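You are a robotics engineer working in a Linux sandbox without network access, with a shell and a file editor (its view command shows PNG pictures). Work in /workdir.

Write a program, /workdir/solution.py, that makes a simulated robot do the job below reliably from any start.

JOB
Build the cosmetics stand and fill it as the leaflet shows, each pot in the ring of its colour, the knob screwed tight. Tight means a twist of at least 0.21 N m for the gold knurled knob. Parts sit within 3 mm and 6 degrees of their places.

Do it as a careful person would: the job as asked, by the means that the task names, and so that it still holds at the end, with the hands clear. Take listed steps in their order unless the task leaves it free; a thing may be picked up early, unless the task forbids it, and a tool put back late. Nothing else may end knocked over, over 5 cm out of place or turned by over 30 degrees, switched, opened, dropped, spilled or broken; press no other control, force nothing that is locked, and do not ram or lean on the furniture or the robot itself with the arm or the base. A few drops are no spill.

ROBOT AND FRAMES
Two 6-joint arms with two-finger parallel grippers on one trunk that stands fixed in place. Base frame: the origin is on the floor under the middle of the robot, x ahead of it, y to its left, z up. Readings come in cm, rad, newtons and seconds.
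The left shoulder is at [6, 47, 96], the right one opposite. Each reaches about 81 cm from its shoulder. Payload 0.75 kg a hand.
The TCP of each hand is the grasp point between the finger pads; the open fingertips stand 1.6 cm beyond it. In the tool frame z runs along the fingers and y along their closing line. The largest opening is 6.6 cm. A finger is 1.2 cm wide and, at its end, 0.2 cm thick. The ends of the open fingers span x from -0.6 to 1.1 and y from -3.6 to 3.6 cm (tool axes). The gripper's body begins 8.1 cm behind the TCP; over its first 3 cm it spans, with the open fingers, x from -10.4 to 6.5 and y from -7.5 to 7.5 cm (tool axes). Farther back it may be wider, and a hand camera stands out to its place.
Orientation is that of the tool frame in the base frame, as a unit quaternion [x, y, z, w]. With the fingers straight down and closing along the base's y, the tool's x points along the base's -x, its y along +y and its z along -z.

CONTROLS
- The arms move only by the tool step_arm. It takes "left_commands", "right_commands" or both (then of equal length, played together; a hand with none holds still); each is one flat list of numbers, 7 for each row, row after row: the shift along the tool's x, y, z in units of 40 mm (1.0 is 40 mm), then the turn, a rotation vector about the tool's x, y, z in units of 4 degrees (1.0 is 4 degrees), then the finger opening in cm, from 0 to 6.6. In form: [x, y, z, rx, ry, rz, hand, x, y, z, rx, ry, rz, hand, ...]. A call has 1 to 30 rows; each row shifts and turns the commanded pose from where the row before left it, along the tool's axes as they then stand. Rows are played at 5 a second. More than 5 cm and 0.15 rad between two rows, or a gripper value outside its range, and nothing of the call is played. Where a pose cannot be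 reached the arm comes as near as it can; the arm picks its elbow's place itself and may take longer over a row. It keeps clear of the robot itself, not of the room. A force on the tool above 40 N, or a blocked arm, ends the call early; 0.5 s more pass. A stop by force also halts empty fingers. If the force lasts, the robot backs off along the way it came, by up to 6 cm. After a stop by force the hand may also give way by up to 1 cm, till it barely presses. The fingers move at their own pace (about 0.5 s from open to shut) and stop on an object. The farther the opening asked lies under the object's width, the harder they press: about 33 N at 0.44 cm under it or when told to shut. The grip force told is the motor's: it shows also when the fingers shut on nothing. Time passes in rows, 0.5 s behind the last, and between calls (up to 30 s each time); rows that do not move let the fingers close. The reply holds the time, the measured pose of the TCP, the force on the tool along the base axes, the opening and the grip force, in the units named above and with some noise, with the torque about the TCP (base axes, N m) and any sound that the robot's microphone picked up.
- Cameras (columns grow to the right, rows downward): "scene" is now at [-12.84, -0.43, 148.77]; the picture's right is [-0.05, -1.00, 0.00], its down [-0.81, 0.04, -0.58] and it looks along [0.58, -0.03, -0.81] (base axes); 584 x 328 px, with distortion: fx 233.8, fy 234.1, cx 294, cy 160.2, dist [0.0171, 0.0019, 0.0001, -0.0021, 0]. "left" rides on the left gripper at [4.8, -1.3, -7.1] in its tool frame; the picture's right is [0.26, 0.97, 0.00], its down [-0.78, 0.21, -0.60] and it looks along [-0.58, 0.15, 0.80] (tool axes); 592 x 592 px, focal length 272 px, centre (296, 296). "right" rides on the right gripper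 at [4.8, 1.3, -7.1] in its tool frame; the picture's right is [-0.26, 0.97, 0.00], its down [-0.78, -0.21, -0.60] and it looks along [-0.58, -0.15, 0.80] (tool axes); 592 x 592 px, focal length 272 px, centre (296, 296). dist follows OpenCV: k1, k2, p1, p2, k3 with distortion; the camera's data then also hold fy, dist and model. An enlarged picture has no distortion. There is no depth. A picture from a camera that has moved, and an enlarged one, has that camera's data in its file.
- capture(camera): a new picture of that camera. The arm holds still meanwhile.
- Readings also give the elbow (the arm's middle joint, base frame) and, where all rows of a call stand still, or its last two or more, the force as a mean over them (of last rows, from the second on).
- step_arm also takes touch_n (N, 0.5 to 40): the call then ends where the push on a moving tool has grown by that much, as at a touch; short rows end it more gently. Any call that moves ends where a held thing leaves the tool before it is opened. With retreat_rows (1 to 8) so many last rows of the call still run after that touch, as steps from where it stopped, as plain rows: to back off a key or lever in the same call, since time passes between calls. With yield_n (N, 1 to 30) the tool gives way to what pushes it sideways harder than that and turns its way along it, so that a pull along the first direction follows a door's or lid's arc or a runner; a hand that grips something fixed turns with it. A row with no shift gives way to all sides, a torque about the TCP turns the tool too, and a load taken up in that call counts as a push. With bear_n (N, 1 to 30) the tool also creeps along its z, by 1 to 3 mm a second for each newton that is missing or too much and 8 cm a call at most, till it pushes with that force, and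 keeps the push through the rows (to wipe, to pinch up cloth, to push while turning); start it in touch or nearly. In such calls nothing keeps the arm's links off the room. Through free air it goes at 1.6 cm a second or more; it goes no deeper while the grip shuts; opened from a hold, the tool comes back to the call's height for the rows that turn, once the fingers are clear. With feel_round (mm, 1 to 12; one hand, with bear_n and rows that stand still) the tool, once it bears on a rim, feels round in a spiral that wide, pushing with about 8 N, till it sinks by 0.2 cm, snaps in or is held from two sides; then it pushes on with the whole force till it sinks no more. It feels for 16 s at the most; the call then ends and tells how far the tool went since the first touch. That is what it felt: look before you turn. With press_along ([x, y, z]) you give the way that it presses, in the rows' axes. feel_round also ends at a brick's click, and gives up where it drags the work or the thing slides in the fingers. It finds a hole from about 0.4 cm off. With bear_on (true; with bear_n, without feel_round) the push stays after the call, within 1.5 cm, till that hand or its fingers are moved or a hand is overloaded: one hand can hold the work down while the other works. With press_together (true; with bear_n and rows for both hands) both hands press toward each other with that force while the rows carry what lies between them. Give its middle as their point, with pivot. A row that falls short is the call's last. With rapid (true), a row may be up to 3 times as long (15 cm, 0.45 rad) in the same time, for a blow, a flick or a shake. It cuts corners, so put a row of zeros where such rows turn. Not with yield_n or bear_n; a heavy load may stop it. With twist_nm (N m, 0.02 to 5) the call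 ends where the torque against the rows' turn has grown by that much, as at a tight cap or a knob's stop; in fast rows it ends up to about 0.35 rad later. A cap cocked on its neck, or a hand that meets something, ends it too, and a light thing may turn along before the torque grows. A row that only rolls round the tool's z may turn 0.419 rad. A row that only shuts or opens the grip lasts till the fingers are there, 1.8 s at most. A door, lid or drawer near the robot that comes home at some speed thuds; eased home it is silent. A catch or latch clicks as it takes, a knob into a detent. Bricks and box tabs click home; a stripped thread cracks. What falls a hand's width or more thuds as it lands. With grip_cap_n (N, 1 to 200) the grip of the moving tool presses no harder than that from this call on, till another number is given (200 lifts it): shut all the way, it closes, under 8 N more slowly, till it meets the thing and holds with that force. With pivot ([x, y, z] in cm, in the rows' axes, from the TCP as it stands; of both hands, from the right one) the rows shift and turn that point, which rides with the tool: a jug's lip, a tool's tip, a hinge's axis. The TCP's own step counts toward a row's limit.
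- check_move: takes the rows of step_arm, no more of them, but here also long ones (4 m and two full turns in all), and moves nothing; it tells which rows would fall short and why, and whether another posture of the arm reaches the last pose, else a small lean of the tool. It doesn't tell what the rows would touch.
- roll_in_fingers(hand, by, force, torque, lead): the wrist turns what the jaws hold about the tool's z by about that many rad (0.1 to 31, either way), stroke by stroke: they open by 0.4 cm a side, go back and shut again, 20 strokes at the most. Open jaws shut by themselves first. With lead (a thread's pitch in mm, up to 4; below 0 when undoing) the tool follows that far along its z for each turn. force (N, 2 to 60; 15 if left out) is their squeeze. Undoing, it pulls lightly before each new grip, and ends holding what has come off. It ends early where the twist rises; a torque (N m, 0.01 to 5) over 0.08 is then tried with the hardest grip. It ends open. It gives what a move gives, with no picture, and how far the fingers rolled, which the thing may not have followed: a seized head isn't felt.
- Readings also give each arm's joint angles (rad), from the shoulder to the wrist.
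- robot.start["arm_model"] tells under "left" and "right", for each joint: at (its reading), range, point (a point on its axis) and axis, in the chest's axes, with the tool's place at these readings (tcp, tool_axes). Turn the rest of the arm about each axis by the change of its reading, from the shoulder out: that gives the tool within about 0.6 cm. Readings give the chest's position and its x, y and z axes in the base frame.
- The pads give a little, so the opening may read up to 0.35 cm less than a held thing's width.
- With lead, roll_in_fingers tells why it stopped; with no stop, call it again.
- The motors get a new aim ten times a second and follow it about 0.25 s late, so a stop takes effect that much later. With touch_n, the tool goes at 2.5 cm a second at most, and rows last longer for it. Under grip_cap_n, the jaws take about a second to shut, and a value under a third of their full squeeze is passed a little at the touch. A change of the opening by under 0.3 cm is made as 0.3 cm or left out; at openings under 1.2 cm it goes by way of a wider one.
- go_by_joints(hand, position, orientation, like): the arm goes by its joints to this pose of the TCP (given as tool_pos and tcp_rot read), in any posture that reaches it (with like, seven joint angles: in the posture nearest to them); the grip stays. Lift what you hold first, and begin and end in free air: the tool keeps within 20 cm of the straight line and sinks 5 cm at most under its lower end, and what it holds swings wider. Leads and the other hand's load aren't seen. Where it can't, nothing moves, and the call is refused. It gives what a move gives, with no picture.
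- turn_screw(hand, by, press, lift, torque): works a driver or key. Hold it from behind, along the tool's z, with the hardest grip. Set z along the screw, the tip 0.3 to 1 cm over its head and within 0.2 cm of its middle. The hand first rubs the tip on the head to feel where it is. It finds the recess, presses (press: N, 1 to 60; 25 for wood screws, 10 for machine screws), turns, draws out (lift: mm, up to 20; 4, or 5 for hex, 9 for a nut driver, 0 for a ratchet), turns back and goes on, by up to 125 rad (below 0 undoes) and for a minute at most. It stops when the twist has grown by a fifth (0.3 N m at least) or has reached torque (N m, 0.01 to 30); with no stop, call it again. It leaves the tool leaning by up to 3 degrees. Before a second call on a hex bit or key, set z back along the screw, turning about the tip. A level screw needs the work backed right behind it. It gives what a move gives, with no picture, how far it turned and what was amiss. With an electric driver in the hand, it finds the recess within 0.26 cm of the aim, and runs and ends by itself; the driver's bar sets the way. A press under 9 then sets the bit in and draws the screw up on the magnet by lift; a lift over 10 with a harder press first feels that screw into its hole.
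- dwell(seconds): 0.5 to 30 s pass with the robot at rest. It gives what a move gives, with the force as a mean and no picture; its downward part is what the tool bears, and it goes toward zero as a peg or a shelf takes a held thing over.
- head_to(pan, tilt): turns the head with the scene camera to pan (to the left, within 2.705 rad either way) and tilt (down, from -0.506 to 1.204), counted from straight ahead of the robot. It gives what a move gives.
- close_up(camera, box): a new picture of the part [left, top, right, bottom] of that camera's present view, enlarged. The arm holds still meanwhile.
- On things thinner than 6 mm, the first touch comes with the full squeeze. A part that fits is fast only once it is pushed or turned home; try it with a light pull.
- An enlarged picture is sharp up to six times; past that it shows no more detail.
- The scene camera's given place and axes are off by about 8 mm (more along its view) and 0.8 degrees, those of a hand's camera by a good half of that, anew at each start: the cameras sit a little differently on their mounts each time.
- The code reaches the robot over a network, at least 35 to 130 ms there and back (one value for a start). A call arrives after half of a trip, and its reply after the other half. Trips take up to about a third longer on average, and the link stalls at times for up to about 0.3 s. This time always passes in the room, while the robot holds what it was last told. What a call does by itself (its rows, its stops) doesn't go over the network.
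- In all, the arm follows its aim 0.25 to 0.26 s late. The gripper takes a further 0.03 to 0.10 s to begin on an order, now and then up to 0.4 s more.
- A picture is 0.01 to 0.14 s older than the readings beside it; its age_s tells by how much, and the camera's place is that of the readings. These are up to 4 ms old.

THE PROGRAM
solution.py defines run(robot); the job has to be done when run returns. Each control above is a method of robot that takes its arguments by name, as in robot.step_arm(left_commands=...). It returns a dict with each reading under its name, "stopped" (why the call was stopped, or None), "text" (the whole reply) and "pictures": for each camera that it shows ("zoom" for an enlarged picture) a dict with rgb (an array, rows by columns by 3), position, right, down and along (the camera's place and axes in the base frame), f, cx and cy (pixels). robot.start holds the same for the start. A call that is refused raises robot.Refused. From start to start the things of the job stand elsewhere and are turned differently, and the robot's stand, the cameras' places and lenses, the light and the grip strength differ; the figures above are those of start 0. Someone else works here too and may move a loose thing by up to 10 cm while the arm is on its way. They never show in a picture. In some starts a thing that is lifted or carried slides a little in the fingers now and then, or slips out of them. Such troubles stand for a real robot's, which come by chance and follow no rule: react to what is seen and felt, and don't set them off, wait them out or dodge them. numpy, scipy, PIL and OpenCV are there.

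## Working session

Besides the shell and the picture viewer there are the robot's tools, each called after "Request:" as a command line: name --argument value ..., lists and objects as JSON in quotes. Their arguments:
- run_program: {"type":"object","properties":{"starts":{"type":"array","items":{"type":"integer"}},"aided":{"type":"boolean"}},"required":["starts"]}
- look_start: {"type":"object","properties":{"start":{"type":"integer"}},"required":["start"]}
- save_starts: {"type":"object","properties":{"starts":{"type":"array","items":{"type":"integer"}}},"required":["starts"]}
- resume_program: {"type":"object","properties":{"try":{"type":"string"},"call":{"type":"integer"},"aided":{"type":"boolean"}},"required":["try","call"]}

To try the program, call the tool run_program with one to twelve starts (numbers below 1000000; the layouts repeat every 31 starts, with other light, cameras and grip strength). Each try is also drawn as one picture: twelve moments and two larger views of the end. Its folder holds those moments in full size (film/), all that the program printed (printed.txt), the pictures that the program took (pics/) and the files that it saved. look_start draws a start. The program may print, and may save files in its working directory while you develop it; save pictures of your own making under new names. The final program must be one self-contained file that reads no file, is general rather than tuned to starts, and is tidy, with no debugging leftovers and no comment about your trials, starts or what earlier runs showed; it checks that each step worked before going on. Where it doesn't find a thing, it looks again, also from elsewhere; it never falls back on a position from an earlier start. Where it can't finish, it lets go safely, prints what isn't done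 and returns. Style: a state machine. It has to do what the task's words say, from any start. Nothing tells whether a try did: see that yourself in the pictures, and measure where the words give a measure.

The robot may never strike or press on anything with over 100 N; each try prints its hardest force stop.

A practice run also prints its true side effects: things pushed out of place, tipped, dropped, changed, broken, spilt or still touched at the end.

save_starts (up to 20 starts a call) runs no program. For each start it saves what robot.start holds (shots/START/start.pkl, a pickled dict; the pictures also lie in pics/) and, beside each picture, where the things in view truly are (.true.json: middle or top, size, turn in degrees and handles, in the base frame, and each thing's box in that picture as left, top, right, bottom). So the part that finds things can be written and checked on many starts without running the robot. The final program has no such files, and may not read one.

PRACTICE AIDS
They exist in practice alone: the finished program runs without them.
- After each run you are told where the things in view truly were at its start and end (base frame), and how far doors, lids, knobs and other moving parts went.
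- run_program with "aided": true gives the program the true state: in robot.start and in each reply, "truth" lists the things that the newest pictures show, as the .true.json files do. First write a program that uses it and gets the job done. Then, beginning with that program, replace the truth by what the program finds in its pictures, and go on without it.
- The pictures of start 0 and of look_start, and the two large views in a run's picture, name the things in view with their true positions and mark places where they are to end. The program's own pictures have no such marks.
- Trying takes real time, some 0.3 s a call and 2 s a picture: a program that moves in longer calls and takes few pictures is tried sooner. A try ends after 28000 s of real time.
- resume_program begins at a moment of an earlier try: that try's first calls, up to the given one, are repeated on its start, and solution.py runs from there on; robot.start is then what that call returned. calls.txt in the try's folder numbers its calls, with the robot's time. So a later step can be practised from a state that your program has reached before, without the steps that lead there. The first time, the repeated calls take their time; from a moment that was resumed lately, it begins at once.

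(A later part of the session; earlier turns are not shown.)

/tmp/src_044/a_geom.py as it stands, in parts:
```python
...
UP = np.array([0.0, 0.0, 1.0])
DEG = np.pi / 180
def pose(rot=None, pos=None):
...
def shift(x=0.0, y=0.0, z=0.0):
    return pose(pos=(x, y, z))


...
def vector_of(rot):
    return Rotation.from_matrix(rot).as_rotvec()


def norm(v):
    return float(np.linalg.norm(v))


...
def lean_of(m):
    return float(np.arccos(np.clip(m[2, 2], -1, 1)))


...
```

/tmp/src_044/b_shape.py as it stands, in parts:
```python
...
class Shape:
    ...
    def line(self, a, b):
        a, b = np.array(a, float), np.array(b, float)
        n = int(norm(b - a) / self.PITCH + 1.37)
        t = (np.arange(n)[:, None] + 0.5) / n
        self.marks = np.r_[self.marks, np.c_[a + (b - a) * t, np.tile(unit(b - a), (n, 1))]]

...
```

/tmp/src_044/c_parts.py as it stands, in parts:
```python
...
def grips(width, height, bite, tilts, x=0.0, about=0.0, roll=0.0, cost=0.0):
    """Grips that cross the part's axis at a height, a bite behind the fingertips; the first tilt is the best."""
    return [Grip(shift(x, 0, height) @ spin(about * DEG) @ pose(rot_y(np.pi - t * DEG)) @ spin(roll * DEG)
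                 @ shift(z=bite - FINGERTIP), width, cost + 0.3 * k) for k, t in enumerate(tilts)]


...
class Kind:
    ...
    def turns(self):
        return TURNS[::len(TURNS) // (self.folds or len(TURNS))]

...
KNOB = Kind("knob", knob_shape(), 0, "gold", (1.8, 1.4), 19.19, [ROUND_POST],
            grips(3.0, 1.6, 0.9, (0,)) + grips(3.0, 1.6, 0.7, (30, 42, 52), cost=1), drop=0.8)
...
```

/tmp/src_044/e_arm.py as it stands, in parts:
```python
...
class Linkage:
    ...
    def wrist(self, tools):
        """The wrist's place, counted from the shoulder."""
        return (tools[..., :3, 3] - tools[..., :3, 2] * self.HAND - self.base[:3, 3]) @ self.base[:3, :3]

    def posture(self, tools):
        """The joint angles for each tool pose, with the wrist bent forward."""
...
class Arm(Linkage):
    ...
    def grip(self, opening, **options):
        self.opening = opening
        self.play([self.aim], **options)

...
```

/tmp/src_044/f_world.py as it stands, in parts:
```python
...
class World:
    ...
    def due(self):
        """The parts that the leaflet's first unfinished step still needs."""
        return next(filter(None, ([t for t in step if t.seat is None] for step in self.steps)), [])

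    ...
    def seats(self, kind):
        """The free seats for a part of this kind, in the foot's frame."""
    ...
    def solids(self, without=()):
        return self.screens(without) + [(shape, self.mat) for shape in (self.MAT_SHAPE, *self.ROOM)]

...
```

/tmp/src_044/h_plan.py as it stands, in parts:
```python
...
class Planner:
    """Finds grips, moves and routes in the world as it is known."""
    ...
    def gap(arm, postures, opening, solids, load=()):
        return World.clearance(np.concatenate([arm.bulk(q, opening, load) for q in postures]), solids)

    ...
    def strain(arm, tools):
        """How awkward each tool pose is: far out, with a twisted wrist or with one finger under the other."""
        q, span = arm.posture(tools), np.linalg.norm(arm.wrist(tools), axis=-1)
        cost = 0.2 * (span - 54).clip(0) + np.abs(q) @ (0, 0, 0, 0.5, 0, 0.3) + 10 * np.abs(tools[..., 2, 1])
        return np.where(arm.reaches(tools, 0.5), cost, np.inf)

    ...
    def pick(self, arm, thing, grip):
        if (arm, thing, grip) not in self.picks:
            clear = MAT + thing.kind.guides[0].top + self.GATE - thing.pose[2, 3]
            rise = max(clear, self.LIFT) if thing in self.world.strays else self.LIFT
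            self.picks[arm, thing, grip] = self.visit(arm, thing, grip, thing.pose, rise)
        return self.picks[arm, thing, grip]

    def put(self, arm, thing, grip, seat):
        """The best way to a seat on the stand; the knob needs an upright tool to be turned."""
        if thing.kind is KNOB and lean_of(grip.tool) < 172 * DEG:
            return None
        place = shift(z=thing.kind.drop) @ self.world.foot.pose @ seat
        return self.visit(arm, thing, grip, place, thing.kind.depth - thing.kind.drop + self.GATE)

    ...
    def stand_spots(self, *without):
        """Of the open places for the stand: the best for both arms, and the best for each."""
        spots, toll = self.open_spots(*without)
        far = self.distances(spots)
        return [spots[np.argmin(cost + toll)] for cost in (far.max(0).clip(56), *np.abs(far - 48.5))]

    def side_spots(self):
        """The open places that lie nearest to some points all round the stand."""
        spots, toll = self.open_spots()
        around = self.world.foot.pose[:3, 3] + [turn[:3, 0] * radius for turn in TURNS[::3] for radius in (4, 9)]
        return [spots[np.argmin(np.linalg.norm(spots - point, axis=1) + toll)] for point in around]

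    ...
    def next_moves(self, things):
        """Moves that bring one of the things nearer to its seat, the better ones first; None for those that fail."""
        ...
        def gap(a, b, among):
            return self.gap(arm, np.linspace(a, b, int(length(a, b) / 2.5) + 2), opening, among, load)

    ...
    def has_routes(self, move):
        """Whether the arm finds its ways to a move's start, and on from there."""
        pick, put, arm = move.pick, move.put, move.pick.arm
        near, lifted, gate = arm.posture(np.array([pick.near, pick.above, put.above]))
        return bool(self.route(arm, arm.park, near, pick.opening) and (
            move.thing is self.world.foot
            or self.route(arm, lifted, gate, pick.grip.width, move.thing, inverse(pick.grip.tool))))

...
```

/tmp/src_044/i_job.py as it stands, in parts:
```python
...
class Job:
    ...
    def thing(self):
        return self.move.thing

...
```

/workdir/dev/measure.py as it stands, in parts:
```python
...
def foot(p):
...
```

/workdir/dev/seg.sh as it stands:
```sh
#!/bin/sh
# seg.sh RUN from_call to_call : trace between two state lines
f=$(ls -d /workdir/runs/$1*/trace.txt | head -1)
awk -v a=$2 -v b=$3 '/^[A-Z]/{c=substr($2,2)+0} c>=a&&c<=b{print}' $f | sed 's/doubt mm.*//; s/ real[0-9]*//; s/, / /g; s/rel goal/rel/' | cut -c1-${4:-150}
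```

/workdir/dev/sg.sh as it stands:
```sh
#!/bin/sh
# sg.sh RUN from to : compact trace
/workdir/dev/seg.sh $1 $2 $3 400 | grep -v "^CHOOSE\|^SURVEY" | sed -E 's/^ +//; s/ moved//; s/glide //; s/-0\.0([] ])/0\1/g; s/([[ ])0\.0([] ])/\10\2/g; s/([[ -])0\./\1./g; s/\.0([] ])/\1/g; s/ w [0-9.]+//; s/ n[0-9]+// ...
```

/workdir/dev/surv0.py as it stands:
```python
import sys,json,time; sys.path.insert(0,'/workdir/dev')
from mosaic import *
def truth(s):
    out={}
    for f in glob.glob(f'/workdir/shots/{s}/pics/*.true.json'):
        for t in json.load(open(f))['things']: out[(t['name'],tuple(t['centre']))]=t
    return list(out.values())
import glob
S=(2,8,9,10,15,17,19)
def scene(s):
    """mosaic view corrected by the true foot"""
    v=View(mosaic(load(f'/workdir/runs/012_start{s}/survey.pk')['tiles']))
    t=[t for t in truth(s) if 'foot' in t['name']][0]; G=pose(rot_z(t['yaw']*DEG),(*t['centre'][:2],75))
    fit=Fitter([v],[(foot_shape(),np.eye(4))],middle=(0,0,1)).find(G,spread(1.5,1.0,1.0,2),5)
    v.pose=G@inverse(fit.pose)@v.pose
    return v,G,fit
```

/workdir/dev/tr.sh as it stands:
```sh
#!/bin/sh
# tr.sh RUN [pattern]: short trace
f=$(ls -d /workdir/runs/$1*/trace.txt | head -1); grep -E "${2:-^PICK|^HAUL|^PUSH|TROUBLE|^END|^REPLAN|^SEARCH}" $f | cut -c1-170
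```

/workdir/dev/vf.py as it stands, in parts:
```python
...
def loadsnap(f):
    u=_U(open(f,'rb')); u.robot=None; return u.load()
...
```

Request:
run_program --starts '[26,27,28,29,30,54]'

```text
start 26: the program ran to its end; ended at 1350 s after 1043 calls; force stops 0; side effects: none; picture: runs/044_start26/film.png
truly, at the start (base frame, cm): cream stand foot middle [47.3, -1.9, 85.3], turned -1.0 degrees; grooved cream column middle [27.9, -1.0, 78.5], turned 60.0 degrees; small green pot middle [31.8, -20.9, 77.1], turned -12.0 degrees; pink divider middle [50.0, -14.2, 78.0], turned 0.0 degrees; red lipstick middle [32.7, -30.5, 78.6], turned 89.0 degrees; small blue pot middle [24.0, -20.1, 76.1], turned 89.0 degrees; pink divider middle [50.0, -18.2, 78.0], turned 0.0 degrees; red lipstick middle [28.6, -34.3, 78.6], turned -90.0 degrees; small yellow pot middle [24.2, 17.1, 76.6], turned 51.0 degrees; pink divider middle [50.0, -22.2, 78.0], turned 0.0 degrees; red lipstick middle [32.5, -37.1, 78.6], turned 46.0 degrees; small purple pot middle [41.4, -33.9, 77.1], turned -141.0 degrees; pink divider middle [50.0, -26.2, 78.0], turned 0.0 degrees; red lipstick middle [32.6, -44.4, 77.6], turned -137.0 degrees; cream lipstick tray middle [51.7, 33.5, 76.3], turned -28.0 degrees; gold spacer middle [34.2, 19.3, 78.3], turned -163.0 degrees
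truly, at the end (base frame, cm): cream stand foot middle [32.9, -2.0, 85.3], turned -123.0 degrees; grooved cream column middle [32.9, -2.0, 79.5], turned 147.0 degrees; small green pot middle [34.1, -7.6, 78.1], turned 180.0 degrees; pink divider middle [28.6, 0.8, 79.0], turned -33.0 degrees; red lipstick middle [33.7, -6.9, 87.1], turned -108.0 degrees; pink divider middle [30.1, -6.3, 79.0], turned 58.0 degrees; red lipstick middle [27.9, -2.9, 87.1], turned 86.0 degrees; small yellow pot middle [31.6, 3.5, 78.1], turned 85.0 degrees; pink divider middle [35.7, 2.3, 79.0], turned -123.0 degrees; small purple pot middle [27.4, -3.2, 78.1], turned 22.0 degrees; pink divider middle [37.2, -4.7, 79.0], turned 147.0 degrees; red lipstick middle [32.0, 3.0, 87.1], turned 9.0 degrees; cream lipstick tray middle [32.9, -2.0, 84.3], turned 55.0 degrees; pink top dish middle [32.9, -2.0, 93.0], turned -61.0 degrees; white knob washer middle [32.9, -2.0, 94.0], turned -64.0 degrees; gold knurled knob middle [28.8, 10.8, 76.3], turned -159.0 degrees
choose: there is no way to move the knob
choose: there is no way to move the knob
choose: there is no way to move the knob
choose: there is no way to move the knob
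choose: there is no way to move the knob
choose: there is no way to move the knob
choose: there is no way to move the knob
choose: there is no way to move the knob
choose: there is no way to move the knob
choose: there is no way to move the knob
choose: there is no way to move the knob
choose: there is no way to move the knob
choose: there is no way to move the knob
not done: 1 x knob

start 27: the program ran to its end; ended at 1624 s after 1230 calls; force stops 0; side effects: none; picture: runs/044_start27/film.png
truly, at the start (base frame, cm): cream stand foot middle [48.0, 0.8, 85.3], turned -90.0 degrees; grooved cream column middle [59.5, 18.5, 78.5], turned 83.0 degrees; small green pot middle [58.6, -41.4, 76.1], turned -32.0 degrees; pink divider middle [55.0, -14.2, 78.0], turned 0.0 degrees; red lipstick middle [41.1, -44.3, 77.6], turned -33.0 degrees; small blue pot middle [35.2, -40.3, 76.1], turned -161.0 degrees; pink divider middle [55.0, -18.2, 78.0], turned 0.0 degrees; red lipstick middle [31.2, -22.9, 78.6], turned -104.0 degrees; small yellow pot middle [29.0, -9.6, 76.6], turned -136.0 degrees; pink divider middle [55.0, -22.2, 78.0], turned 0.0 degrees; red lipstick middle [43.9, -32.1, 78.6], turned -105.0 degrees; small purple pot middle [26.4, -28.7, 76.0], turned -88.0 degrees; pink divider middle [55.0, -26.2, 78.0], turned 0.0 degrees; red lipstick middle [46.1, -43.4, 77.6], turned -118.0 degrees; cream lipstick tray middle [59.1, 34.0, 76.3], turned -162.0 degrees; gold spacer middle [26.8, 24.5, 77.3], turned 68.0 degrees
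truly, at the end (base frame, cm): cream stand foot middle [37.0, -9.5, 85.3], turned -37.0 degrees; grooved cream column middle [37.0, -9.5, 79.5], turned 53.0 degrees; small green pot middle [42.6, -8.7, 78.1], turned 125.0 degrees; pink divider middle [40.1, -5.4, 79.0], turned -127.0 degrees; red lipstick middle [42.0, -8.8, 87.1], turned -101.0 degrees; small blue pot middle [36.2, -3.8, 78.1], turned 176.0 degrees; pink divider middle [41.1, -12.6, 79.0], turned 142.0 degrees; red lipstick middle [36.3, -4.5, 87.1], turned 9.0 degrees; small yellow pot middle [31.3, -10.2, 78.1], turned -129.0 degrees; pink divider middle [32.7, -6.2, 79.0], turned -37.0 degrees; red lipstick middle [32.1, -10.2, 87.1], turned 42.0 degrees; small purple pot middle [37.7, -15.1, 78.1], turned -175.0 degrees; pink divider middle [33.9, -13.6, 79.0], turned 52.0 degrees; red lipstick middle [37.7, -14.4, 87.1], turned 44.0 degrees; cream lipstick tray middle [37.0, -9.5, 84.3], turned 53.0 degrees; gold spacer middle [36.9, -9.5, 88.9], turned -119.0 degrees
haul: the left arm stopped: stopped in row 8 (left hand): the held thing left the tool; the commanded pose is now the measured one
done

start 28: the program ran to its end; ended at 1581 s after 1206 calls; force stops 0; side effects: none; picture: runs/044_start28/film.png
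truly, at the start (base frame, cm): cream stand foot middle [51.5, 0.6, 85.3], turned -34.0 degrees; grooved cream column middle [32.8, -9.0, 78.5], turned 121.0 degrees; small green pot middle [38.5, -43.4, 76.1], turned 94.0 degrees; pink divider middle [55.0, -14.2, 78.0], turned 0.0 degrees; red lipstick middle [44.1, -21.5, 78.6], turned -38.0 degrees; small blue pot middle [59.3, -44.8, 76.1], turned 61.0 degrees; pink divider middle [55.0, -18.2, 78.0], turned 0.0 degrees; red lipstick middle [50.2, -30.9, 78.6], turned -124.0 degrees; small yellow pot middle [38.9, 18.0, 77.1], turned -42.0 degrees; pink divider middle [55.0, -22.2, 78.0], turned 0.0 degrees; red lipstick middle [33.2, -31.8, 78.6], turned 6.0 degrees; small purple pot middle [60.5, -31.0, 77.1], turned -118.0 degrees; pink divider middle [55.0, -26.2, 78.0], turned 0.0 degrees; red lipstick middle [43.5, -37.1, 78.6], turned 126.0 degrees; cream lipstick tray middle [60.2, 36.2, 76.3], turned 119.0 degrees; gold spacer middle [34.3, 4.2, 78.3], turned -124.0 degrees
truly, at the end (base frame, cm): cream stand foot middle [36.8, -11.4, 85.3], turned 53.0 degrees; small green pot middle [36.1, -5.7, 78.1], turned 145.0 degrees; red lipstick middle [41.7, -10.5, 87.1], turned -149.0 degrees; small blue pot middle [31.2, -12.0, 78.1], turned -143.0 degrees; pink divider middle [40.9, -14.4, 79.0], turned 142.0 degrees; red lipstick middle [35.9, -6.4, 87.1], turned -149.0 degrees; small yellow pot middle [37.6, -17.0, 78.1], turned -64.0 degrees; pink divider middle [32.8, -8.3, 79.0], turned -38.0 degrees; red lipstick middle [37.6, -16.3, 87.1], turned -146.0 degrees; pink divider middle [33.7, -15.5, 79.0], turned 52.0 degrees; red lipstick middle [31.9, -12.2, 87.1], turned -14.0 degrees;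 cream lipstick tray middle [36.8, -11.4, 84.3], turned -36.0 degrees; gold spacer middle [36.8, -11.4, 88.9], turned 96.0 degrees; pink top dish middle [36.8, -11.4, 93.0], turned -97.0 degrees; gold knurled knob middle [36.8, -11.4, 95.5], turned 123.0 degrees
done

start 29: the program ran to its end; ended at 1800 s after 1345 calls; force stops 0; side effects: tiers washer on the floor; picture: runs/044_start29/film.png
truly, at the start (base frame, cm): cream stand foot middle [50.4, 3.5, 85.3], turned -83.0 degrees; grooved cream column middle [27.9, -13.8, 77.5], turned -61.0 degrees; small green pot middle [35.4, -43.7, 76.1], turned 72.0 degrees; pink divider middle [55.0, -14.2, 78.0], turned 0.0 degrees; red lipstick middle [45.7, -47.1, 75.0], turned -159.0 degrees; small blue pot middle [31.4, -20.5, 77.1], turned -68.0 degrees; pink divider middle [55.0, -18.2, 78.0], turned 0.0 degrees; red lipstick middle [48.1, -27.7, 78.6], turned 69.0 degrees; small yellow pot middle [33.4, 5.0, 77.1], turned -106.0 degrees; pink divider middle [55.0, -22.2, 78.0], turned 0.0 degrees; red lipstick middle [40.3, -41.9, 75.0], turned 165.0 degrees; small purple pot middle [52.8, -44.2, 76.1], turned -121.0 degrees; pink divider middle [55.0, -26.2, 78.0], turned 0.0 degrees; red lipstick middle [28.8, -27.8, 77.6], turned 172.0 degrees; cream lipstick tray middle [57.2, 37.2, 76.3], turned -167.0 degrees; gold spacer middle [27.7, 25.3, 75.0], turned 90.0 degrees
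truly, at the end (base frame, cm): 
pick: the hand does not get to the column
pick: the hand does not get to the column
insert: the washer is not to be seen in the hand
line_up: the washer is not to be seen in the hand
line_up: the washer is not to be seen in the hand
line_up: the washer is not to be seen in the hand
replan: there is no place for the washer
replan: there is no place for the washer
replan: there is no place for the washer
replan: there is no place for the washer
replan: there is no place for the washer
replan: there is no place for the washer
replan: there is no place for the washer
replan: there is no place for the washer
replan: there is no place for the washer
replan: there is no place for the washer
replan: there is no place for the washer
replan: there is no place for the washer
replan: there is no place for the washer
replan: there is no place for the washer
not done: 1 x washer, 1 x knob

start 30: the program ran to its end; ended at 1493 s after 1151 calls; force stops 0; side effects: none; picture: runs/044_start30/film.png
truly, at the start (base frame, cm): cream stand foot middle [48.0, 10.8, 85.3], turned -90.0 degrees; grooved cream column middle [33.4, 20.2, 78.5], turned 75.0 degrees; small green pot middle [46.8, -20.8, 77.1], turned -79.0 degrees; pink divider middle [55.0, -4.2, 78.0], turned 0.0 degrees; red lipstick middle [37.9, -31.9, 77.6], turned 150.0 degrees; small blue pot middle [46.7, -27.2, 77.1], turned -54.0 degrees; pink divider middle [55.0, -8.2, 78.0], turned 0.0 degrees; red lipstick middle [39.6, -27.7, 78.6], turned -101.0 degrees; small yellow pot middle [28.2, -3.0, 76.1], turned 176.0 degrees; pink divider middle [55.0, -12.2, 78.0], turned 0.0 degrees; red lipstick middle [31.1, -27.1, 78.6], turned -59.0 degrees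; small purple pot middle [26.6, -13.7, 76.0], turned 86.0 degrees; pink divider middle [55.0, -16.2, 78.0], turned 0.0 degrees; red lipstick middle [52.7, -21.8, 78.6], turned -104.0 degrees; cream lipstick tray middle [62.4, 43.8, 76.3], turned -151.0 degrees; gold spacer middle [57.0, 23.2, 78.3], turned 37.0 degrees
truly, at the end (base frame, cm): cream stand foot middle [37.5, 11.5, 85.3], turned -1.0 degrees; pink divider middle [32.4, 11.6, 79.0], turned -1.0 degrees; red lipstick middle [34.0, 15.1, 87.1], turned -51.0 degrees; small blue pot middle [33.6, 15.6, 78.1], turned 51.0 degrees; pink divider middle [37.6, 16.7, 79.0], turned -91.0 degrees; small yellow pot middle [33.5, 7.5, 78.1], turned -49.0 degrees; pink divider middle [37.4, 6.3, 79.0], turned 89.0 degrees; red lipstick middle [33.9, 8.0, 87.1], turned -91.0 degrees; cream lipstick tray middle [37.5, 11.5, 84.3], turned 89.0 degrees; gold spacer middle [37.5, 11.5, 88.9], turned 19.0 degrees; pink top dish middle [37.5, 11.5, 93.0], turned -48.0 degrees; gold knurled knob middle [37.5, 11.5, 95.5], turned -70.0 degrees
pick: the hand does not get to the washer
done

start 54: the program ran to its end; ended at 1651 s after 1211 calls; force stops 0; side effects: none; picture: runs/044_start54/film.png
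truly, at the start (base frame, cm): cream stand foot middle [43.6, 0.1, 85.3], turned -87.0 degrees; grooved cream column middle [32.1, 19.8, 78.5], turned 58.0 degrees; small green pot middle [23.5, -25.5, 76.0], turned 87.0 degrees; pink divider middle [51.6, -14.1, 78.0], turned 0.0 degrees; red lipstick middle [48.8, -37.3, 78.6], turned -4.0 degrees; small blue pot middle [42.6, -28.6, 77.1], turned -91.0 degrees; pink divider middle [51.6, -18.1, 78.0], turned 0.0 degrees; red lipstick middle [40.4, -19.4, 78.6], turned -121.0 degrees; small yellow pot middle [23.2, -4.5, 76.0], turned 91.0 degrees; pink divider middle [51.6, -22.1, 78.0], turned 0.0 degrees; red lipstick middle [51.3, -41.7, 77.6], turned 48.0 degrees; small purple pot middle [39.3, -37.3, 77.1], turned 47.0 degrees; pink divider middle [51.6, -26.1, 78.0], turned 0.0 degrees; red lipstick middle [36.1, -44.0, 77.6], turned -28.0 degrees; cream lipstick tray middle [53.8, 34.8, 76.3], turned -49.0 degrees; gold spacer middle [23.8, 11.7, 77.3], turned 150.0 degrees
truly, at the end (base frame, cm): cream stand foot middle [33.7, -7.8, 85.3], turned -3.0 degrees; pink divider middle [33.9, -2.6, 79.0], turned -93.0 degrees; red lipstick middle [37.1, -11.4, 87.1], turned -113.0 degrees; small blue pot middle [29.9, -3.5, 78.1], turned 115.0 degrees; pink divider middle [33.5, -12.8, 79.0], turned 87.0 degrees; red lipstick middle [30.3, -4.0, 87.1], turned 11.0 degrees; small yellow pot middle [29.4, -11.5, 78.1], turned -86.0 degrees; pink divider middle [28.5, -7.5, 79.0], turned -3.0 degrees; red lipstick middle [30.0, -11.1, 87.1], turned -27.0 degrees; small purple pot middle [37.5, -12.0, 78.1], turned 60.0 degrees; pink divider middle [38.8, -8.0, 79.0], turned 177.0 degrees; cream lipstick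 tray middle [33.7, -7.7, 84.3], turned -93.0 degrees; gold spacer middle [33.7, -7.7, 88.9], turned -124.0 degrees; pink top dish middle [33.7, -7.7, 93.0], turned -27.0 degrees; gold knurled knob middle [33.7, -7.8, 95.5], turned -122.0 degrees
pick: the right arm stopped: stopped in row 7 (right hand): the held thing left the tool; the commanded pose is now the measured one
pick: the left arm stopped: stopped in row 7 (left hand): the held thing left the tool; the commanded pose is now the measured one
done
```

```bash
cd /workdir; dev/tr.sh 044_start26 | tail -22; echo ----; dev/tr.sh 044_start29 | grep -v "no place\|^REPLAN" | tail -30
```

```text
  TROUBLE there is no way to move the knob
SEARCH c913 t1214 real1707 
  TROUBLE there is no way to move the knob
SEARCH c926 t1228 real1723 
  TROUBLE there is no way to move the knob
SEARCH c939 t1241 real1738 
  TROUBLE there is no way to move the knob
SEARCH c952 t1254 real1753 
  TROUBLE there is no way to move the knob
SEARCH c965 t1268 real1770 
  TROUBLE there is no way to move the knob
SEARCH c978 t1282 real1786 
  TROUBLE there is no way to move the knob
SEARCH c991 t1295 real1801 
  TROUBLE there is no way to move the knob
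SEARCH c1004 t1308 real1816 
  TROUBLE there is no way to move the knob
SEARCH c1017 t1322 real1833 
  TROUBLE there is no way to move the knob
SEARCH c1030 t1335 real1849 
  TROUBLE there is no way to move the knob
END c1043 t1349 real1866
----
  TROUBLE the hand does not get to the column
PICK c137 t196 real182 column r57 cost 4.4 from [29.6, -14.0, 74.1] lean 0
PICK c203 t280 real296 yellow pot r30 cost 0.9 from [35.4, 4.8, 75.0] lean 0
PICK c242 t329 real358 ASIDE knob l0 cost 0.6 from [34.1, -1.4, 75.0] lean 0
HAUL c272 t367 real400 HAUL r30 to (39,-1) +0
PICK c300 t402 real446 green pot r30 cost 1.9 from [37.0, -44.0, 74.0] lean 0
PICK c343 t463 real515 purple pot r30 cost 1.9 from [54.4, -44.6, 74.0] lean 0
PICK c378 t512 real576 blue pot l52 cost 3.8 from [33.1, -20.7, 75.0] lean 0
PICK c429 t582 real662 divider r40 cost 2.0 from [56.7, -14.6, 75.0] lean 0
PICK c489 t656 real764 divider r40 cost 2.2 from [56.7, -18.6, 75.0] lean 0
HAUL c531 t710 real862 HAUL l30 to (39,-0) -120
HAUL c556 t751 real918 HAUL r30 to (40,1) -30
PICK c581 t785 real957 divider r32 cost 2.0 from [56.6, -22.6, 75.0] lean 0
PICK c636 t850 real1065 ASIDE lipstick r45 cost 2.4 from [49.8, -28.1, 75.0] lean 0
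PICK c668 t895 real1111 divider r40 cost 2.5 from [56.6, -26.6, 75.0] lean 0
PICK c729 t974 real1240 tray l35 cost 3.9 from [59.4, 36.9, 75.0] lean 0
PICK c776 t1030 real1322 lipstick l35 cost 1.0 from [37.4, 17.8, 75.1] lean 0
PICK c812 t1078 real1382 lipstick r35 cost 1.0 from [30.4, -28.0, 74.0] lean 0
PICK c846 t1123 real1443 lipstick r90 cost 6.7 from [42.6, -39.2, 75.0] lean 90
PICK c900 t1229 real1676 lipstick r90 cost 6.9 from [45.8, -44.0, 75.0] lean 90
PICK c948 t1294 real1753 spacer l90 cost 7.7 from [33.0, 25.1, 75.1] lean 90
PICK c1003 t1363 real1862 dish l20 cost 4.0 from [40.5, 35.1, 75.0] lean 0
PICK c1044 t1412 real1938 washer l20 cost 3.5 from [46.5, 16.5, 75.7] lean 0
  TROUBLE the washer is not to be seen in the hand
  TROUBLE the washer is not to be seen in the hand
PICK c1129 t1542 real2201 washer l10 cost 3.9 from [46.0, 16.5, 75.8] lean 0
  TROUBLE the washer is not to be seen in the hand
  TROUBLE the washer is not to be seen in the hand
PICK c1196 t1651 real2417 washer l30 cost 4.7 from [46.2, 16.9, 75.7] lean 0
END c1345 t1800 real2735
```

View /workdir/runs/044_start26/film.png

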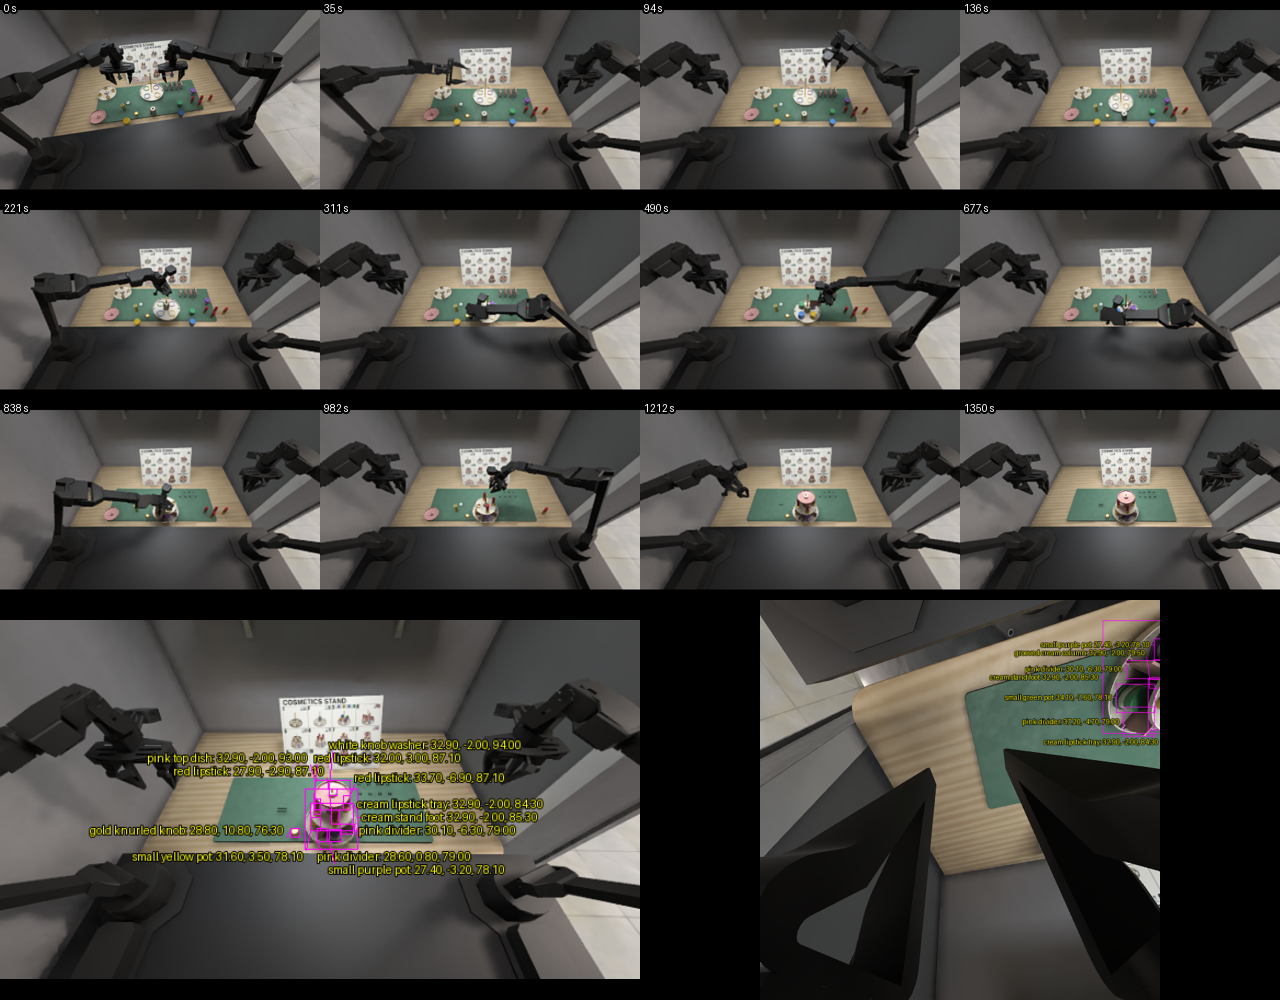

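```bash
cd /workdir/dev; ls ../runs/044_start26/snap | grep -n CHOOSE | tail -15 | head -4; cat sim.py | head -80; cat q12.py | head -30
```

```text
122:0802_CHOOSE.pk
129:0844_CHOOSE.pk
136:0879_CHOOSE.pk
140:0891_CHOOSE.pk
"""offline planner test on the true layouts"""
from surv0 import *
import os
def world_of(s,rng):
    flip=s//100*np.pi/2; s%=100
    T=truth(s); W=World()
    def named(n): 
        out=[]
        for t in T:
            if (t['name'].endswith(n) or n=='tray' and n in t['name']) and all(norm(np.subtract(t['centre'],o['centre']))>.5 for o in out): out.append(t)
        return out
    dv=sorted(named('divider'),key=lambda t:-t['centre'][1]); a=(dv[0]['yaw']*DEG+np.pi/2)%np.pi-np.pi/2
    a=bearing(np.subtract(dv[0]['centre'],dv[-1]['centre']))-np.pi/2
    W.mat=pose(rot_z(a),np.r_[dv[0]['centre'][:2],75]-rot_z(a)@RACKS[0])
    f=named('foot')[0]; W.foot.pose=pose(rot_z(f['yaw']*DEG),(*f['centre'][:2],75))
    W.rings=dict(zip([p.colour for p in POTS],rng.permutation(4)))
    for kind in dict.fromkeys(t.kind for t in W.parts):
        ths=[t for t in W.parts if t.kind is kind]; tr=named(kind.name)
        for k,th in enumerate(ths):
            if kind is DIVIDER: th.pose=W.holders(kind)[k]; continue
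            if k<len(tr):
                t=tr[k]; c=np.array(t['centre'])
                if t['tilt']>60: rot=rot_z(t['yaw']*DEG+flip)@rot_y(t['tilt']*DEG)
                elif t['tilt']>2: rot=rot_of(np.cross(UP,W.off_mat(c)[1])*t['tilt']*DEG)@rot_z(t['yaw']*DEG)
                else: rot=rot_z(t['yaw']*DEG)
                th.pose=pose(rot,c-rot[:,2]*kind.height/2)
            elif kind is WASHER: th.pose=W.holders(kind)[0]
            else:
                at={DISH:(-11,35,0),KNOB:(-13,10,0),TRAY:(12,33,0),COLUMN:(-12,-11,0),SPACER:(2,-12,0)}.get(kind,(0,-35,0))
                th.pose=W.mat@shift(*at)
                while W.crowded(kind,th.pose) and False: th.pose=shift(y=1)@th.pose
    return W
class FakeArm(Arm):
    joints=None
def arms_of(s):
    rd=load(f'/workdir/shots/{s%100}/start.pkl'); R=type('R',(),dict(start=rd)); A=[FakeArm(R,side,rd['chest position']) for side in('left','right')]
    for a in A: a.joints=a.park
    return A
def describe(m):
    g=m.pick.grip; t=round(180-lean_of(g.tool)/DEG)
    if m.thing.kind is FOOT:
        return '%s%s%d(%.0f,%.0f %+.0f)'%('PUSH' if g in PUSHES else 'HAUL',m.pick.arm.side[0],t,*m.put.place[:2,3],wrap(yaw_of(m.put.place)-yaw_of(m.pick.place))/DEG)
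    return '%s%s:%s%d/%.1f'%('' if m.onto_stand else 'ASIDE-',m.thing.kind.name[:3],m.pick.arm.side[0],t,m.cost)
def go(W,A,arm,tool,opening):
    r=Planner(W,A).route(arm,arm.joints,arm.posture(tool),opening)
    if not r: raise Trouble('no way')
def sim(s,W=None):
    rng=np.random.default_rng(s); W=W or world_of(s,rng); A=arms_of(s); out=[]; t0=time.time(); tr=0
    while W.due() and len(out)<45:
        ready=[t for t in W.due() if t.pose is not None]
        if not ready: out.append('UNKNOWN '+W.due()[0].kind.name); break
        t=time.time(); m=Planner(W,A).next_move(ready); t=time.time()-t
        if not m: out.append('STUCK '+str([(t.kind.name,t.pose[:3,3].round(0).tolist(),round(lean_of(t.pose)/DEG)) for t in ready])); break
        out.append(describe(m)+('[%.0fs]'%t if t>4 else '')); arm=m.pick.arm; th=m.thing; t=time.time()
        try:
            if th is W.foot: W.foot.pose=m.put.place@inverse(m.pick.place)@W.foot.pose
            else:
                th.pose=shift(z=-th.kind.drop*m.onto_stand)@m.put.place
                if m.onto_stand: th.seat=min(W.seats(th.kind),key=lambda x:apart(W.foot.pose@x,m.put.place)[0])
            arm.joints=arm.posture(shift(*m.put.back)@m.put.tool); go(W,A,arm,arm.tool(arm.park),m.put.opening)
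        except Trouble as e:
            out.append('TROUBLE '+str(e)); break
        tr+=time.time()-t
    print(s,'%.0fs'%(time.time()-t0),len(out),' '.join(out if os.environ.get('V') else [o for o in out if o[:5] in('STUCK','TROUB','UNKNO')]),flush=True)
    return W
if __name__=='__main__':
    for s in sys.argv[1:]: sim(int(s))
import vf,sys,glob
from core import *
d=vf.rundir(sys.argv[1])
for n in sys.argv[2:]:
    j=vf.loadsnap(glob.glob(d+'/snap/'+n+'*')[0]); m=j['move']; a=m.pick.arm
    print(n,'q',a.joints.round(2),'aim',a.read.posture(a.aim).round(2),'goal',a.posture(m.put.above).round(2),'pose',a.pose[:3,3].round(1),'above',m.put.above[:3,3].round(1))
    if j['hold'] is not None:
        r=Planner(j['world'],j['arms']).route(a,a.joints,a.posture(m.put.above),a.width,m.thing,j['hold'])
        print(np.round(r,2) if r else None)
```

```bash
cd /workdir/dev; cat core.py | head -30; cat > q17.py <<'E'
import vf,sys,glob
from core import *
j=vf.loadsnap('/workdir/runs/044_start26/snap/0879_CHOOSE.pk'); W=j['world']; A=j['arms']
P=Planner(W,A); k=W.due()[0]
print('foot',W.foot.pose[:3,3].round(1),'knob',k.pose[:3,3].round(1),'mat',W.mat[:3,3].round(1))
for arm in A:
    for g in KNOB.grips:
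        p=P.pick(arm,k,g); u=P.put(arm,k,g,W.seats(KNOB)[0])
        print(arm.side,round(180-lean_of(g.tool)/DEG),p and round(p.cost,1),u and round(u.cost,1))
for i,m in enumerate(P.next_moves([k])):
    print(i,m and (m.thing.kind.name,m.onto_stand,m.pick.arm.side,round(180-lean_of(m.pick.grip.tool)/DEG),m.put.place[:3,3].round(1),P.has_routes(m)))
print(P.stand_spots(),np.unique(P.side_spots(),axis=0))
E
python3 q17.py
```

```text
import glob as _g
for _f in sorted(_g.glob('/workdir/src/*.py')):
    exec(compile(open(_f).read(),_f,'exec'),globals())
import pickle
def load(f): return pickle.load(open(f,'rb'))
def overlay(view,bodies,others=(),spacing=4,col=(255,0,255),im=None,scale=1):
    if im is None:
        im=(255*(view.rgb/255.)**0.8).astype(np.uint8)
        if scale!=1: im=cv2.resize(im,None,fx=scale,fy=scale,interpolation=cv2.INTER_CUBIC)
    p,t=visible_edges(view,bodies,others,spacing)
    if len(p):
        for u in view.project(p)[0]:
            u=(u+0.5)*scale-0.5
            cv2.circle(im,(int(u[0]*16),int(u[1]*16)),12,col,-1,cv2.LINE_AA,4)
    return im
def sheet(ims,f,cols=3,w=None):
    if w: ims=[cv2.resize(i,(w,int(i.shape[0]*w/i.shape[1])),interpolation=cv2.INTER_AREA) for i in ims]
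    H=max(i.shape[0] for i in ims); W=max(i.shape[1] for i in ims)
    M=np.zeros(((len(ims)+cols-1)//cols*H,min(cols,len(ims))*W,3),np.uint8)
    for k,i in enumerate(ims): M[k//cols*H:k//cols*H+i.shape[0],k%cols*W:k%cols*W+i.shape[1]]=i
    cv2.imwrite(f,M[...,::-1])
def label(im,t):
    cv2.putText(im,t,(4,16),0,0.55,(0,0,0),3); cv2.putText(im,t,(4,16),0,0.55,(255,255,0),1); return im
def view_of(rgb,f,centre,P):
    return View(dict(rgb=rgb,f=f,cx=centre[0]+.5,cy=centre[1]+.5,right=P[:3,0],down=P[:3,1],along=P[:3,2],position=P[:3,3]))
np.set_printoptions(suppress=True,linewidth=170)
foot [31.9 -3.1 75. ] knob [28.   9.7 75. ] mat [40.6 -0.4 75. ]
left 0 0.4 None
left 30 1.1 None
left 42 1.3 None
left 52 1.3 None
right 0 None None
right 30 None None
right 42 None None
right 52 None None
0 None
1 None
2 None
[array([31.53712624, -3.30291125, 75.        ]), array([31.53712624, -3.30291125, 75.        ]), array([33.00586195, -7.81321228, 75.        ])] [[ 31.47466991 -12.30269453  75.        ]
 [ 31.49548868  -9.30276677  75.        ]
 [ 31.51630746  -6.30283901  75.        ]
 [ 31.52671685  -4.80287513  75.        ]
 [ 31.53712624  -3.30291125  75.        ]
 [ 33.04749951  -1.81335675  75.        ]
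 [ 34.51623523  -6.32365779  75.        ]
 [ 36.00578972  -7.83403106  75.        ]
 [ 36.03701789  -3.33413941  75.        ]
 [ 36.04742727  -1.83417553  75.        ]
 [ 37.55780055  -0.34462104  75.        ]
 [ 39.06817382   1.14493345  75.        ]
 [ 40.53690953  -3.36536758  75.        ]]
```

```bash
cd /workdir/dev; cat >> q17.py <<'E'
print('----')
for arm in A:
    print(arm.side,arm.base[:3,3].round(1),(vector_of(arm.base[:3,:3])/DEG).round(1))
    g=KNOB.grips[0]; place=shift(z=KNOB.drop)@W.foot.pose@W.seats(KNOB)[0]; rise=KNOB.depth-KNOB.drop+P.GATE
    tools=place@KNOB.turns@g.tool
    print(rise,np.linalg.norm(arm.wrist(tools[0])),np.linalg.norm(arm.wrist(shift(z=rise)@tools[0])),np.linalg.norm(arm.wrist(shift(z=7)@tools[0])),arm.posture(tools[0]))
    print(P.strain(arm,tools).round(1))
    print([round(P.gap(arm,arm.posture(line(t,UP*rise)),g.width,P.solids(arm,k)),2) for t in tools[::3]])
E
python3 q17.py | sed -n '/----/,$p'
```

```text
----
left [ 4.6 45.9 95.9] [ 0.1  0.1 -0.2]
2.7899999999999974 60.13921700993786 61.18715813188132 62.9697700493165 [-1.05994718  0.88657718  0.44262964  0.00153346  1.81383578  1.11850706]
[inf inf inf inf inf inf inf inf inf inf inf inf inf inf inf inf inf inf inf inf inf inf inf inf]
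[np.float64(1.17), np.float64(1.18), np.float64(1.17), np.float64(1.17), np.float64(1.17), np.float64(1.18), np.float64(1.17), np.float64(1.17)]
right [  5.6 -47.9  96.1] [-0.2  0.1 -0. ]
2.7899999999999974 56.063441428797915 57.177905112837124 59.069609276051295 [ 1.03891637  0.59585535  0.97574958  0.0017      1.56305582 -3.06351503]
[inf inf 1.2 1.1 1.1 1.  0.9 0.9 0.8 0.7 0.6 0.5 0.5 0.5 0.6 0.6 0.7 0.8 0.9 1.  1.1 1.1 1.2 1.3]
[np.float64(1.17), np.float64(1.18), np.float64(1.17), np.float64(1.17), np.float64(1.17), np.float64(1.18), np.float64(1.17), np.float64(1.17)]
```

```bash
cd /workdir; dev/sg.sh 044_start29 1044 1225 150 | sed -E 's/ doubt mm.*//' | grep -v "^c1\|^grip\|^swing" | head -150 | cut -c1-120
```

```text
PICK c1044 t1412 washer l20 cost 3.5 from [46.5 16.5 75.7] lean 0
fit344 washer m0.85 [0 .02 .05] [-.1 0 0] 
settle True 3 [-.08 -.1 -.04] [.5 .2 -.2]
CARRY c1055 t1431 
LINE_UP c1057 t1435 
fit345 washer m0.77 [-.06 -.02 -.03] [0 0 0] 
fit346 foot m0.76 [.04 0 -.04] [.1 .1 .4] 
settle False 6 [.09 .1 .07] [0 .2 -.3]
fit347 washer m0.75 [0 0 ] [0  0] 
fit348 foot m0.79 [-.02 -.01 0] [0 0 -.1] 
settle True 3 [.06 -.04 -.02] [0 .2 0]
fit349 washer m0.77 [0  0] [0 0 0] 
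fit350 foot m0.80 [0 -.02 .01] [0 0 .1] 
settle False 6 [.13 .14 .1] [0 .2 .1]
fit351 washer m0.76 [0 0 0] [0 0 ] 
fit352 foot m0.79 [.01 .04 -.01] [0 0 0] 
INSERT c1080 t1464 
feel c1082 t1484 rel [.97 .01 .97] [-.1 -3 0] F [-2 3 -1]  | stopped in row 2 (left hand): it sank and bears again or is
fit353 washer m0.22 [-.11 .29 -.35] [.2 .3 0] 
fit354 washer m0.25 [-.21 .08 -.16] [-2.1 -1.8 .1] 
fit355 washer m0.22 [-.18 -.01 -.29] [1.8 2.9 -.1] 
fit356 washer m0.30 [-.24 .02 -.3] [4.7 2.6 -.2] 
fit357 washer m0.26 [-.01 -.01 -.11] [-.2 1.5 -.4] 
fit358 washer m0.25 [.01 .66 -.29] [-1.6 -1.7 0] 
fit359 washer m0.25 [.04 -.09 .01] [3.4 2.2 -.1] 
fit360 washer m0.23 [.07 .34 -.14] [-.2 -.6 .1] 
fit361 washer m0.20 [.1 .34 -.02] [-2.8 -4.4 .1] 
fit362 washer m0.28 [.13 .17 -.15] [4.9 5.8 .2] 
fit363 washer m0.23 [-.06 .56 -.55] [.8 .2 .1] 
fit364 washer m0.24 [-.03 .43 -.31] [.5 -.1 0] 
fit365 washer m0.26 [.28 .08 .17] [4.1 4.5 .2] 
fit366 washer m0.22 [-.31 -.04 -.22] [1.4 .4 .2] 
fit367 washer m0.26 [-.11 -.03 -.19] [.2 .1 0] 
fit368 washer m0.28 [-.27 -.1 -.24] [4.2 2.7 -.1] 
fit369 washer m0.26 [-.21 .41 -.39] [-1.1 -.4 -.1] 
fit370 washer m0.25 [-.09 .26 -.41] [0 .9 0] 
fit371 washer m0.28 [.05 -.17 .13] [6.5 5.6 0] 
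fit372 washer m0.26 [-.03 .19 -.32] [.4 .9 -.1] 
fit373 washer m0.28 [.02 .12 -.12] [-1.4 -1 0] 
fit374 washer m0.13 [-.39 -.05 -.24] [1.8 .7 -.1] 
fit375 washer m0.23 [.14 .17 .01] [1 .6 .1] 
fit376 washer m0.22 [.35 -.15 .33] [-.2 -1.1 .1] 
fit377 washer m0.22 [.17 -.06 .49] [-3.7 -3.2 0] 
fit378 washer m0.23 [-.33 .19 -.07] [-2.3 -1.2 -.2] 
fit379 washer m0.27 [.04 -.45 .33] [-1.6 .4 -.1] 
fit380 washer m0.28 [.07 -.44 .3] [5.5 3.2 -.2] 
fit381 washer m0.27 [.03 .11 .19] [-1.4 -1.1 0] 
fit382 washer m0.28 [.18 -.08 .17] [.7 1.8 -.1] 
fit383 washer m0.44 [-.38 .4 -.54] [-3 -.9 .2] 
fit384 washer m0.23 [.21 -.27 .36] [-1.4 -1.4 .1] 
fit385 washer m0.64 [-.38 .38 -.48] [1.9 .5 0] 
fit386 washer m0.18 [-.09 .21 -.22] [-.2 -.5 -.1] 
fit387 washer m0.00 [-.55 .46 -.39] [4.2 -.1 -4.1] 
fit388 washer m0.00 [-.31 .29 -.12] [11 -2.3 9] 
fit389 washer m0.00 [-.07 .14 -.05] [2.3 -2.1 1.9] 
TROUBLE the washer is not to be seen in the hand
RECOVER c1088 t1487 
REPLAN c1098 t1501 
CARRY c1098 t1501 
LINE_UP c1099 t1505 
fit390 washer m0.27 [.17 -.41 .5] [.5 .3 0] 
fit391 washer m0.24 [-.22 .06 -.42] [.9 .6 0] 
fit392 washer m0.29 [-.24 .02 -.41] [.5 .3 0] 
fit393 washer m0.26 [-.29 .26 -.38] [-.9 -.5 0] 
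fit394 washer m0.24 [-.04 .03 -.08] [1.1 .4 .1] 
fit395 washer m0.26 [-.13 .03 .01] [.3 -.4 0] 
fit396 washer m0.28 [0 .21 -.14] [-3.7 -2.2 .2] 
fit397 washer m0.23 [.07 -.09 .22] [1.3 1.2 0] 
fit398 washer m0.24 [-.06 .17 -.16] [.4 .9 0] 
fit399 washer m0.27 [-.05 .18 -.17] [-1.2 -3 -.3] 
fit400 washer m0.24 [-.09 -.24 -.06] [-.2 1.3 -.3] 
fit401 washer m0.30 [-.11 -.19 .06] [0 1.7 0] 
fit402 washer m0.31 [.15 .21 -.05] [4.2 1.2 -.4] 
fit403 washer m0.29 [-.11 -.27 .21] [1.9 .9 .1] 
fit404 washer m0.29 [-.12 -.31 .22] [.8 -.5 0] 
fit405 washer m0.27 [-.06 -.08 -.27] [1.9 3 .3] 
fit406 washer m0.28 [-.4 -.47 .02] [0 .4 -.1] 
fit407 washer m0.26 [.07 -.15 .03] [2.4 3.2 -.1] 
fit408 washer m0.28 [.01 -.09 .1] [1.5 -.6 -.3] 
fit409 washer m0.22 [.12 -.16 .18] [.2 .2 0] 
fit410 washer m0.27 [.27 -.22 .32] [2.4 1.8 0] 
fit411 washer m0.31 [.12 -.14 .37] [.7 1.3 .1] 
fit412 washer m0.25 [.16 -.52 .41] [.8 .1 .1] 
fit413 washer m0.25 [.34 -.38 .57] [.8 2.2 0] 
fit414 washer m0.32 [.38 -.23 .49] [3.2 2.7 0] 
fit415 washer m0.25 [.28 -.26 .27] [.7 .4 0] 
fit416 washer m0.26 [.08 -.46 .22] [.9 2.7 0] 
fit417 washer m0.29 [.03 -.42 .38] [3.1 1.2 -.3] 
fit418 washer m0.24 [.36 -.43 .49] [2.2 .1 .3] 
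fit419 washer m0.27 [.39 -.55 .46] [2.7 4 0] 
fit420 washer m0.29 [.36 -.51 .56] [2.8 .7 -.3] 
fit421 washer m0.23 [.39 -.47 .64] [-.4 1.6 -.4] 
fit422 washer m0.27 [.55 -.62 .82] [.4 3 -.1] 
fit423 washer m0.33 [.47 -.59 .72] [3.9 5.5 .4] 
fit424 washer m0.22 [.44 -.19 .5] [-1.1 -.1 -.2] 
fit425 washer m0.27 [.51 -.47 .79] [4.5 2.9 0] 
fit426 washer m0.29 [.55 -.53 .75] [1.3 .6 -.1] 
TROUBLE the washer is not to be seen in the hand
RECOVER c1101 t1505 
REPLAN c1111 t1518 
CARRY c1111 t1518 
SET_DOWN c1112 t1523 
fit427 washer m0.18 [-.03 .64 .13] [.1 2.1 0] 
fit428 washer m0.13 [-.15 -.11 -.25] [.4 -2 .2] 
fit429 washer m0.15 [-.27 -.21 -.29] [.2 -2.6 .1] 
fit430 washer m0.13 [-.15 -.18 -.21] [-.5 -.4 .1] 
fit431 washer m0.14 [-.03 -.01 -.08] [.1 .3 0] 
fit432 washer m0.13 [-.02 -.06 -.07] [.7 -2.8 .1] 
fit433 washer m0.14 [-.28 -.05 -.43] [-.9 5.5 .1] 
fit434 washer m0.15 [.14 .12 .23] [.3 .5 .1] 
fit435 washer m0.15 [-.26 .11 -.14] [1.1 -1.9 0] 
fit436 washer m0.12 [-.07 .1 -.14] [-.6 5.2 .1] 
fit437 washer m0.13 [.36 .26 .48] [-.9 1.8 -.3] 
fit438 washer m0.16 [-.09 .27 .09] [.7 .8 0] 
fit439 washer m0.20 [-.06 .24 .01] [.3 3.4 -.2] 
fit440 washer m0.11 [.21 -.04 .15] [-.6 2.7 -.2] 
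fit441 washer m0.18 [-.13 -.24 -.21] [.5 2 0] 
fit442 washer m0.15 [.04 -.25 -.21] [-1.8 8 .3] 
fit443 washer m0.15 [-.04 -.03 .15] [.2 .4 0] 
fit444 washer m0.18 [.09 -.08 .04] [.6 1.8 0] 
fit445 washer m0.23 [.06 -.12 -.03] [.6 6.5 -.3] 
fit446 washer m0.10 [.25 .11 .26] [.4 1.1 .1] 
fit447 washer m0.16 [.29 .07 .34] [.4 .8 0] 
fit448 washer m0.21 [.27 .04 .2] [1.1 4.8 -.4] 
fit449 washer m0.11 [.44 -.04 .46] [-.3 1.2 -.1] 
fit450 washer m0.14 [.09 .1 .21] [.4 -2.4 .1] 
fit451 washer m0.23 [.48 .17 .44] [.1 4.2 -.1] 
fit452 washer m0.16 [.36 -.2 .27] [.6 1.9 .1] 
fit453 washer m0.17 [.48 -.25 .2] [-1 2.5 -.1] 
fit454 washer m0.20 [.41 -.2 .26] [1.3 2.2 -.4] 
fit455 washer m0.16 [.53 -.05 .59] [-.3 .1 -.1] 
fit456 washer m0.18 [.61 -.14 .53] [.3 3 -.1] 
fit457 washer m0.16 [.57 -.03 .45] [0 5.8 -.1] 
fit458 washer m0.12 [.32 .09 .15] [-1 .9 -.3] 
fit459 washer m0.14 [.36 .1 .42] [-.5 -2.8 0] 
fit460 washer m0.14 [.69 -.01 .61] [1.5 .6 -.4] 
fit461 washer m0.12 [.34 .11 .61] [.4 .3 .1] 
fit462 washer m0.16 [.56 .11 .74] [.1 -2.3 0] 
fit463 washer m0.09 [-.6 -.09 -.33] [.9 -2.3 -.2] 
settle True 2 [0 .08 -.11] [-.1 -.1 -.2]
RELEASE c1118 t1535 
fit464 washer m0.87 [-.42 -.08 .03] [.1 -.1 0] 
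PICK c1129 t1542 washer l10 cost 3.9 from [46 16.5 75.8] lean 0
fit465 washer m0.84 [.03 .07 -.04] [-.1 .1 0] 
settle True 2 [.04 -.01 -.09] [.1 .2 .1]
CARRY c1139 t1559 
LINE_UP c1140 t1563 
fit466 washer m0.75 [-.07 -.01 0] [-.1 .5 0] 
fit467 foot m0.74 [-.14 0 ] [0  -.2] 
settle True 3 [.03 .04 .05] [-.1 -.5 .1]
```

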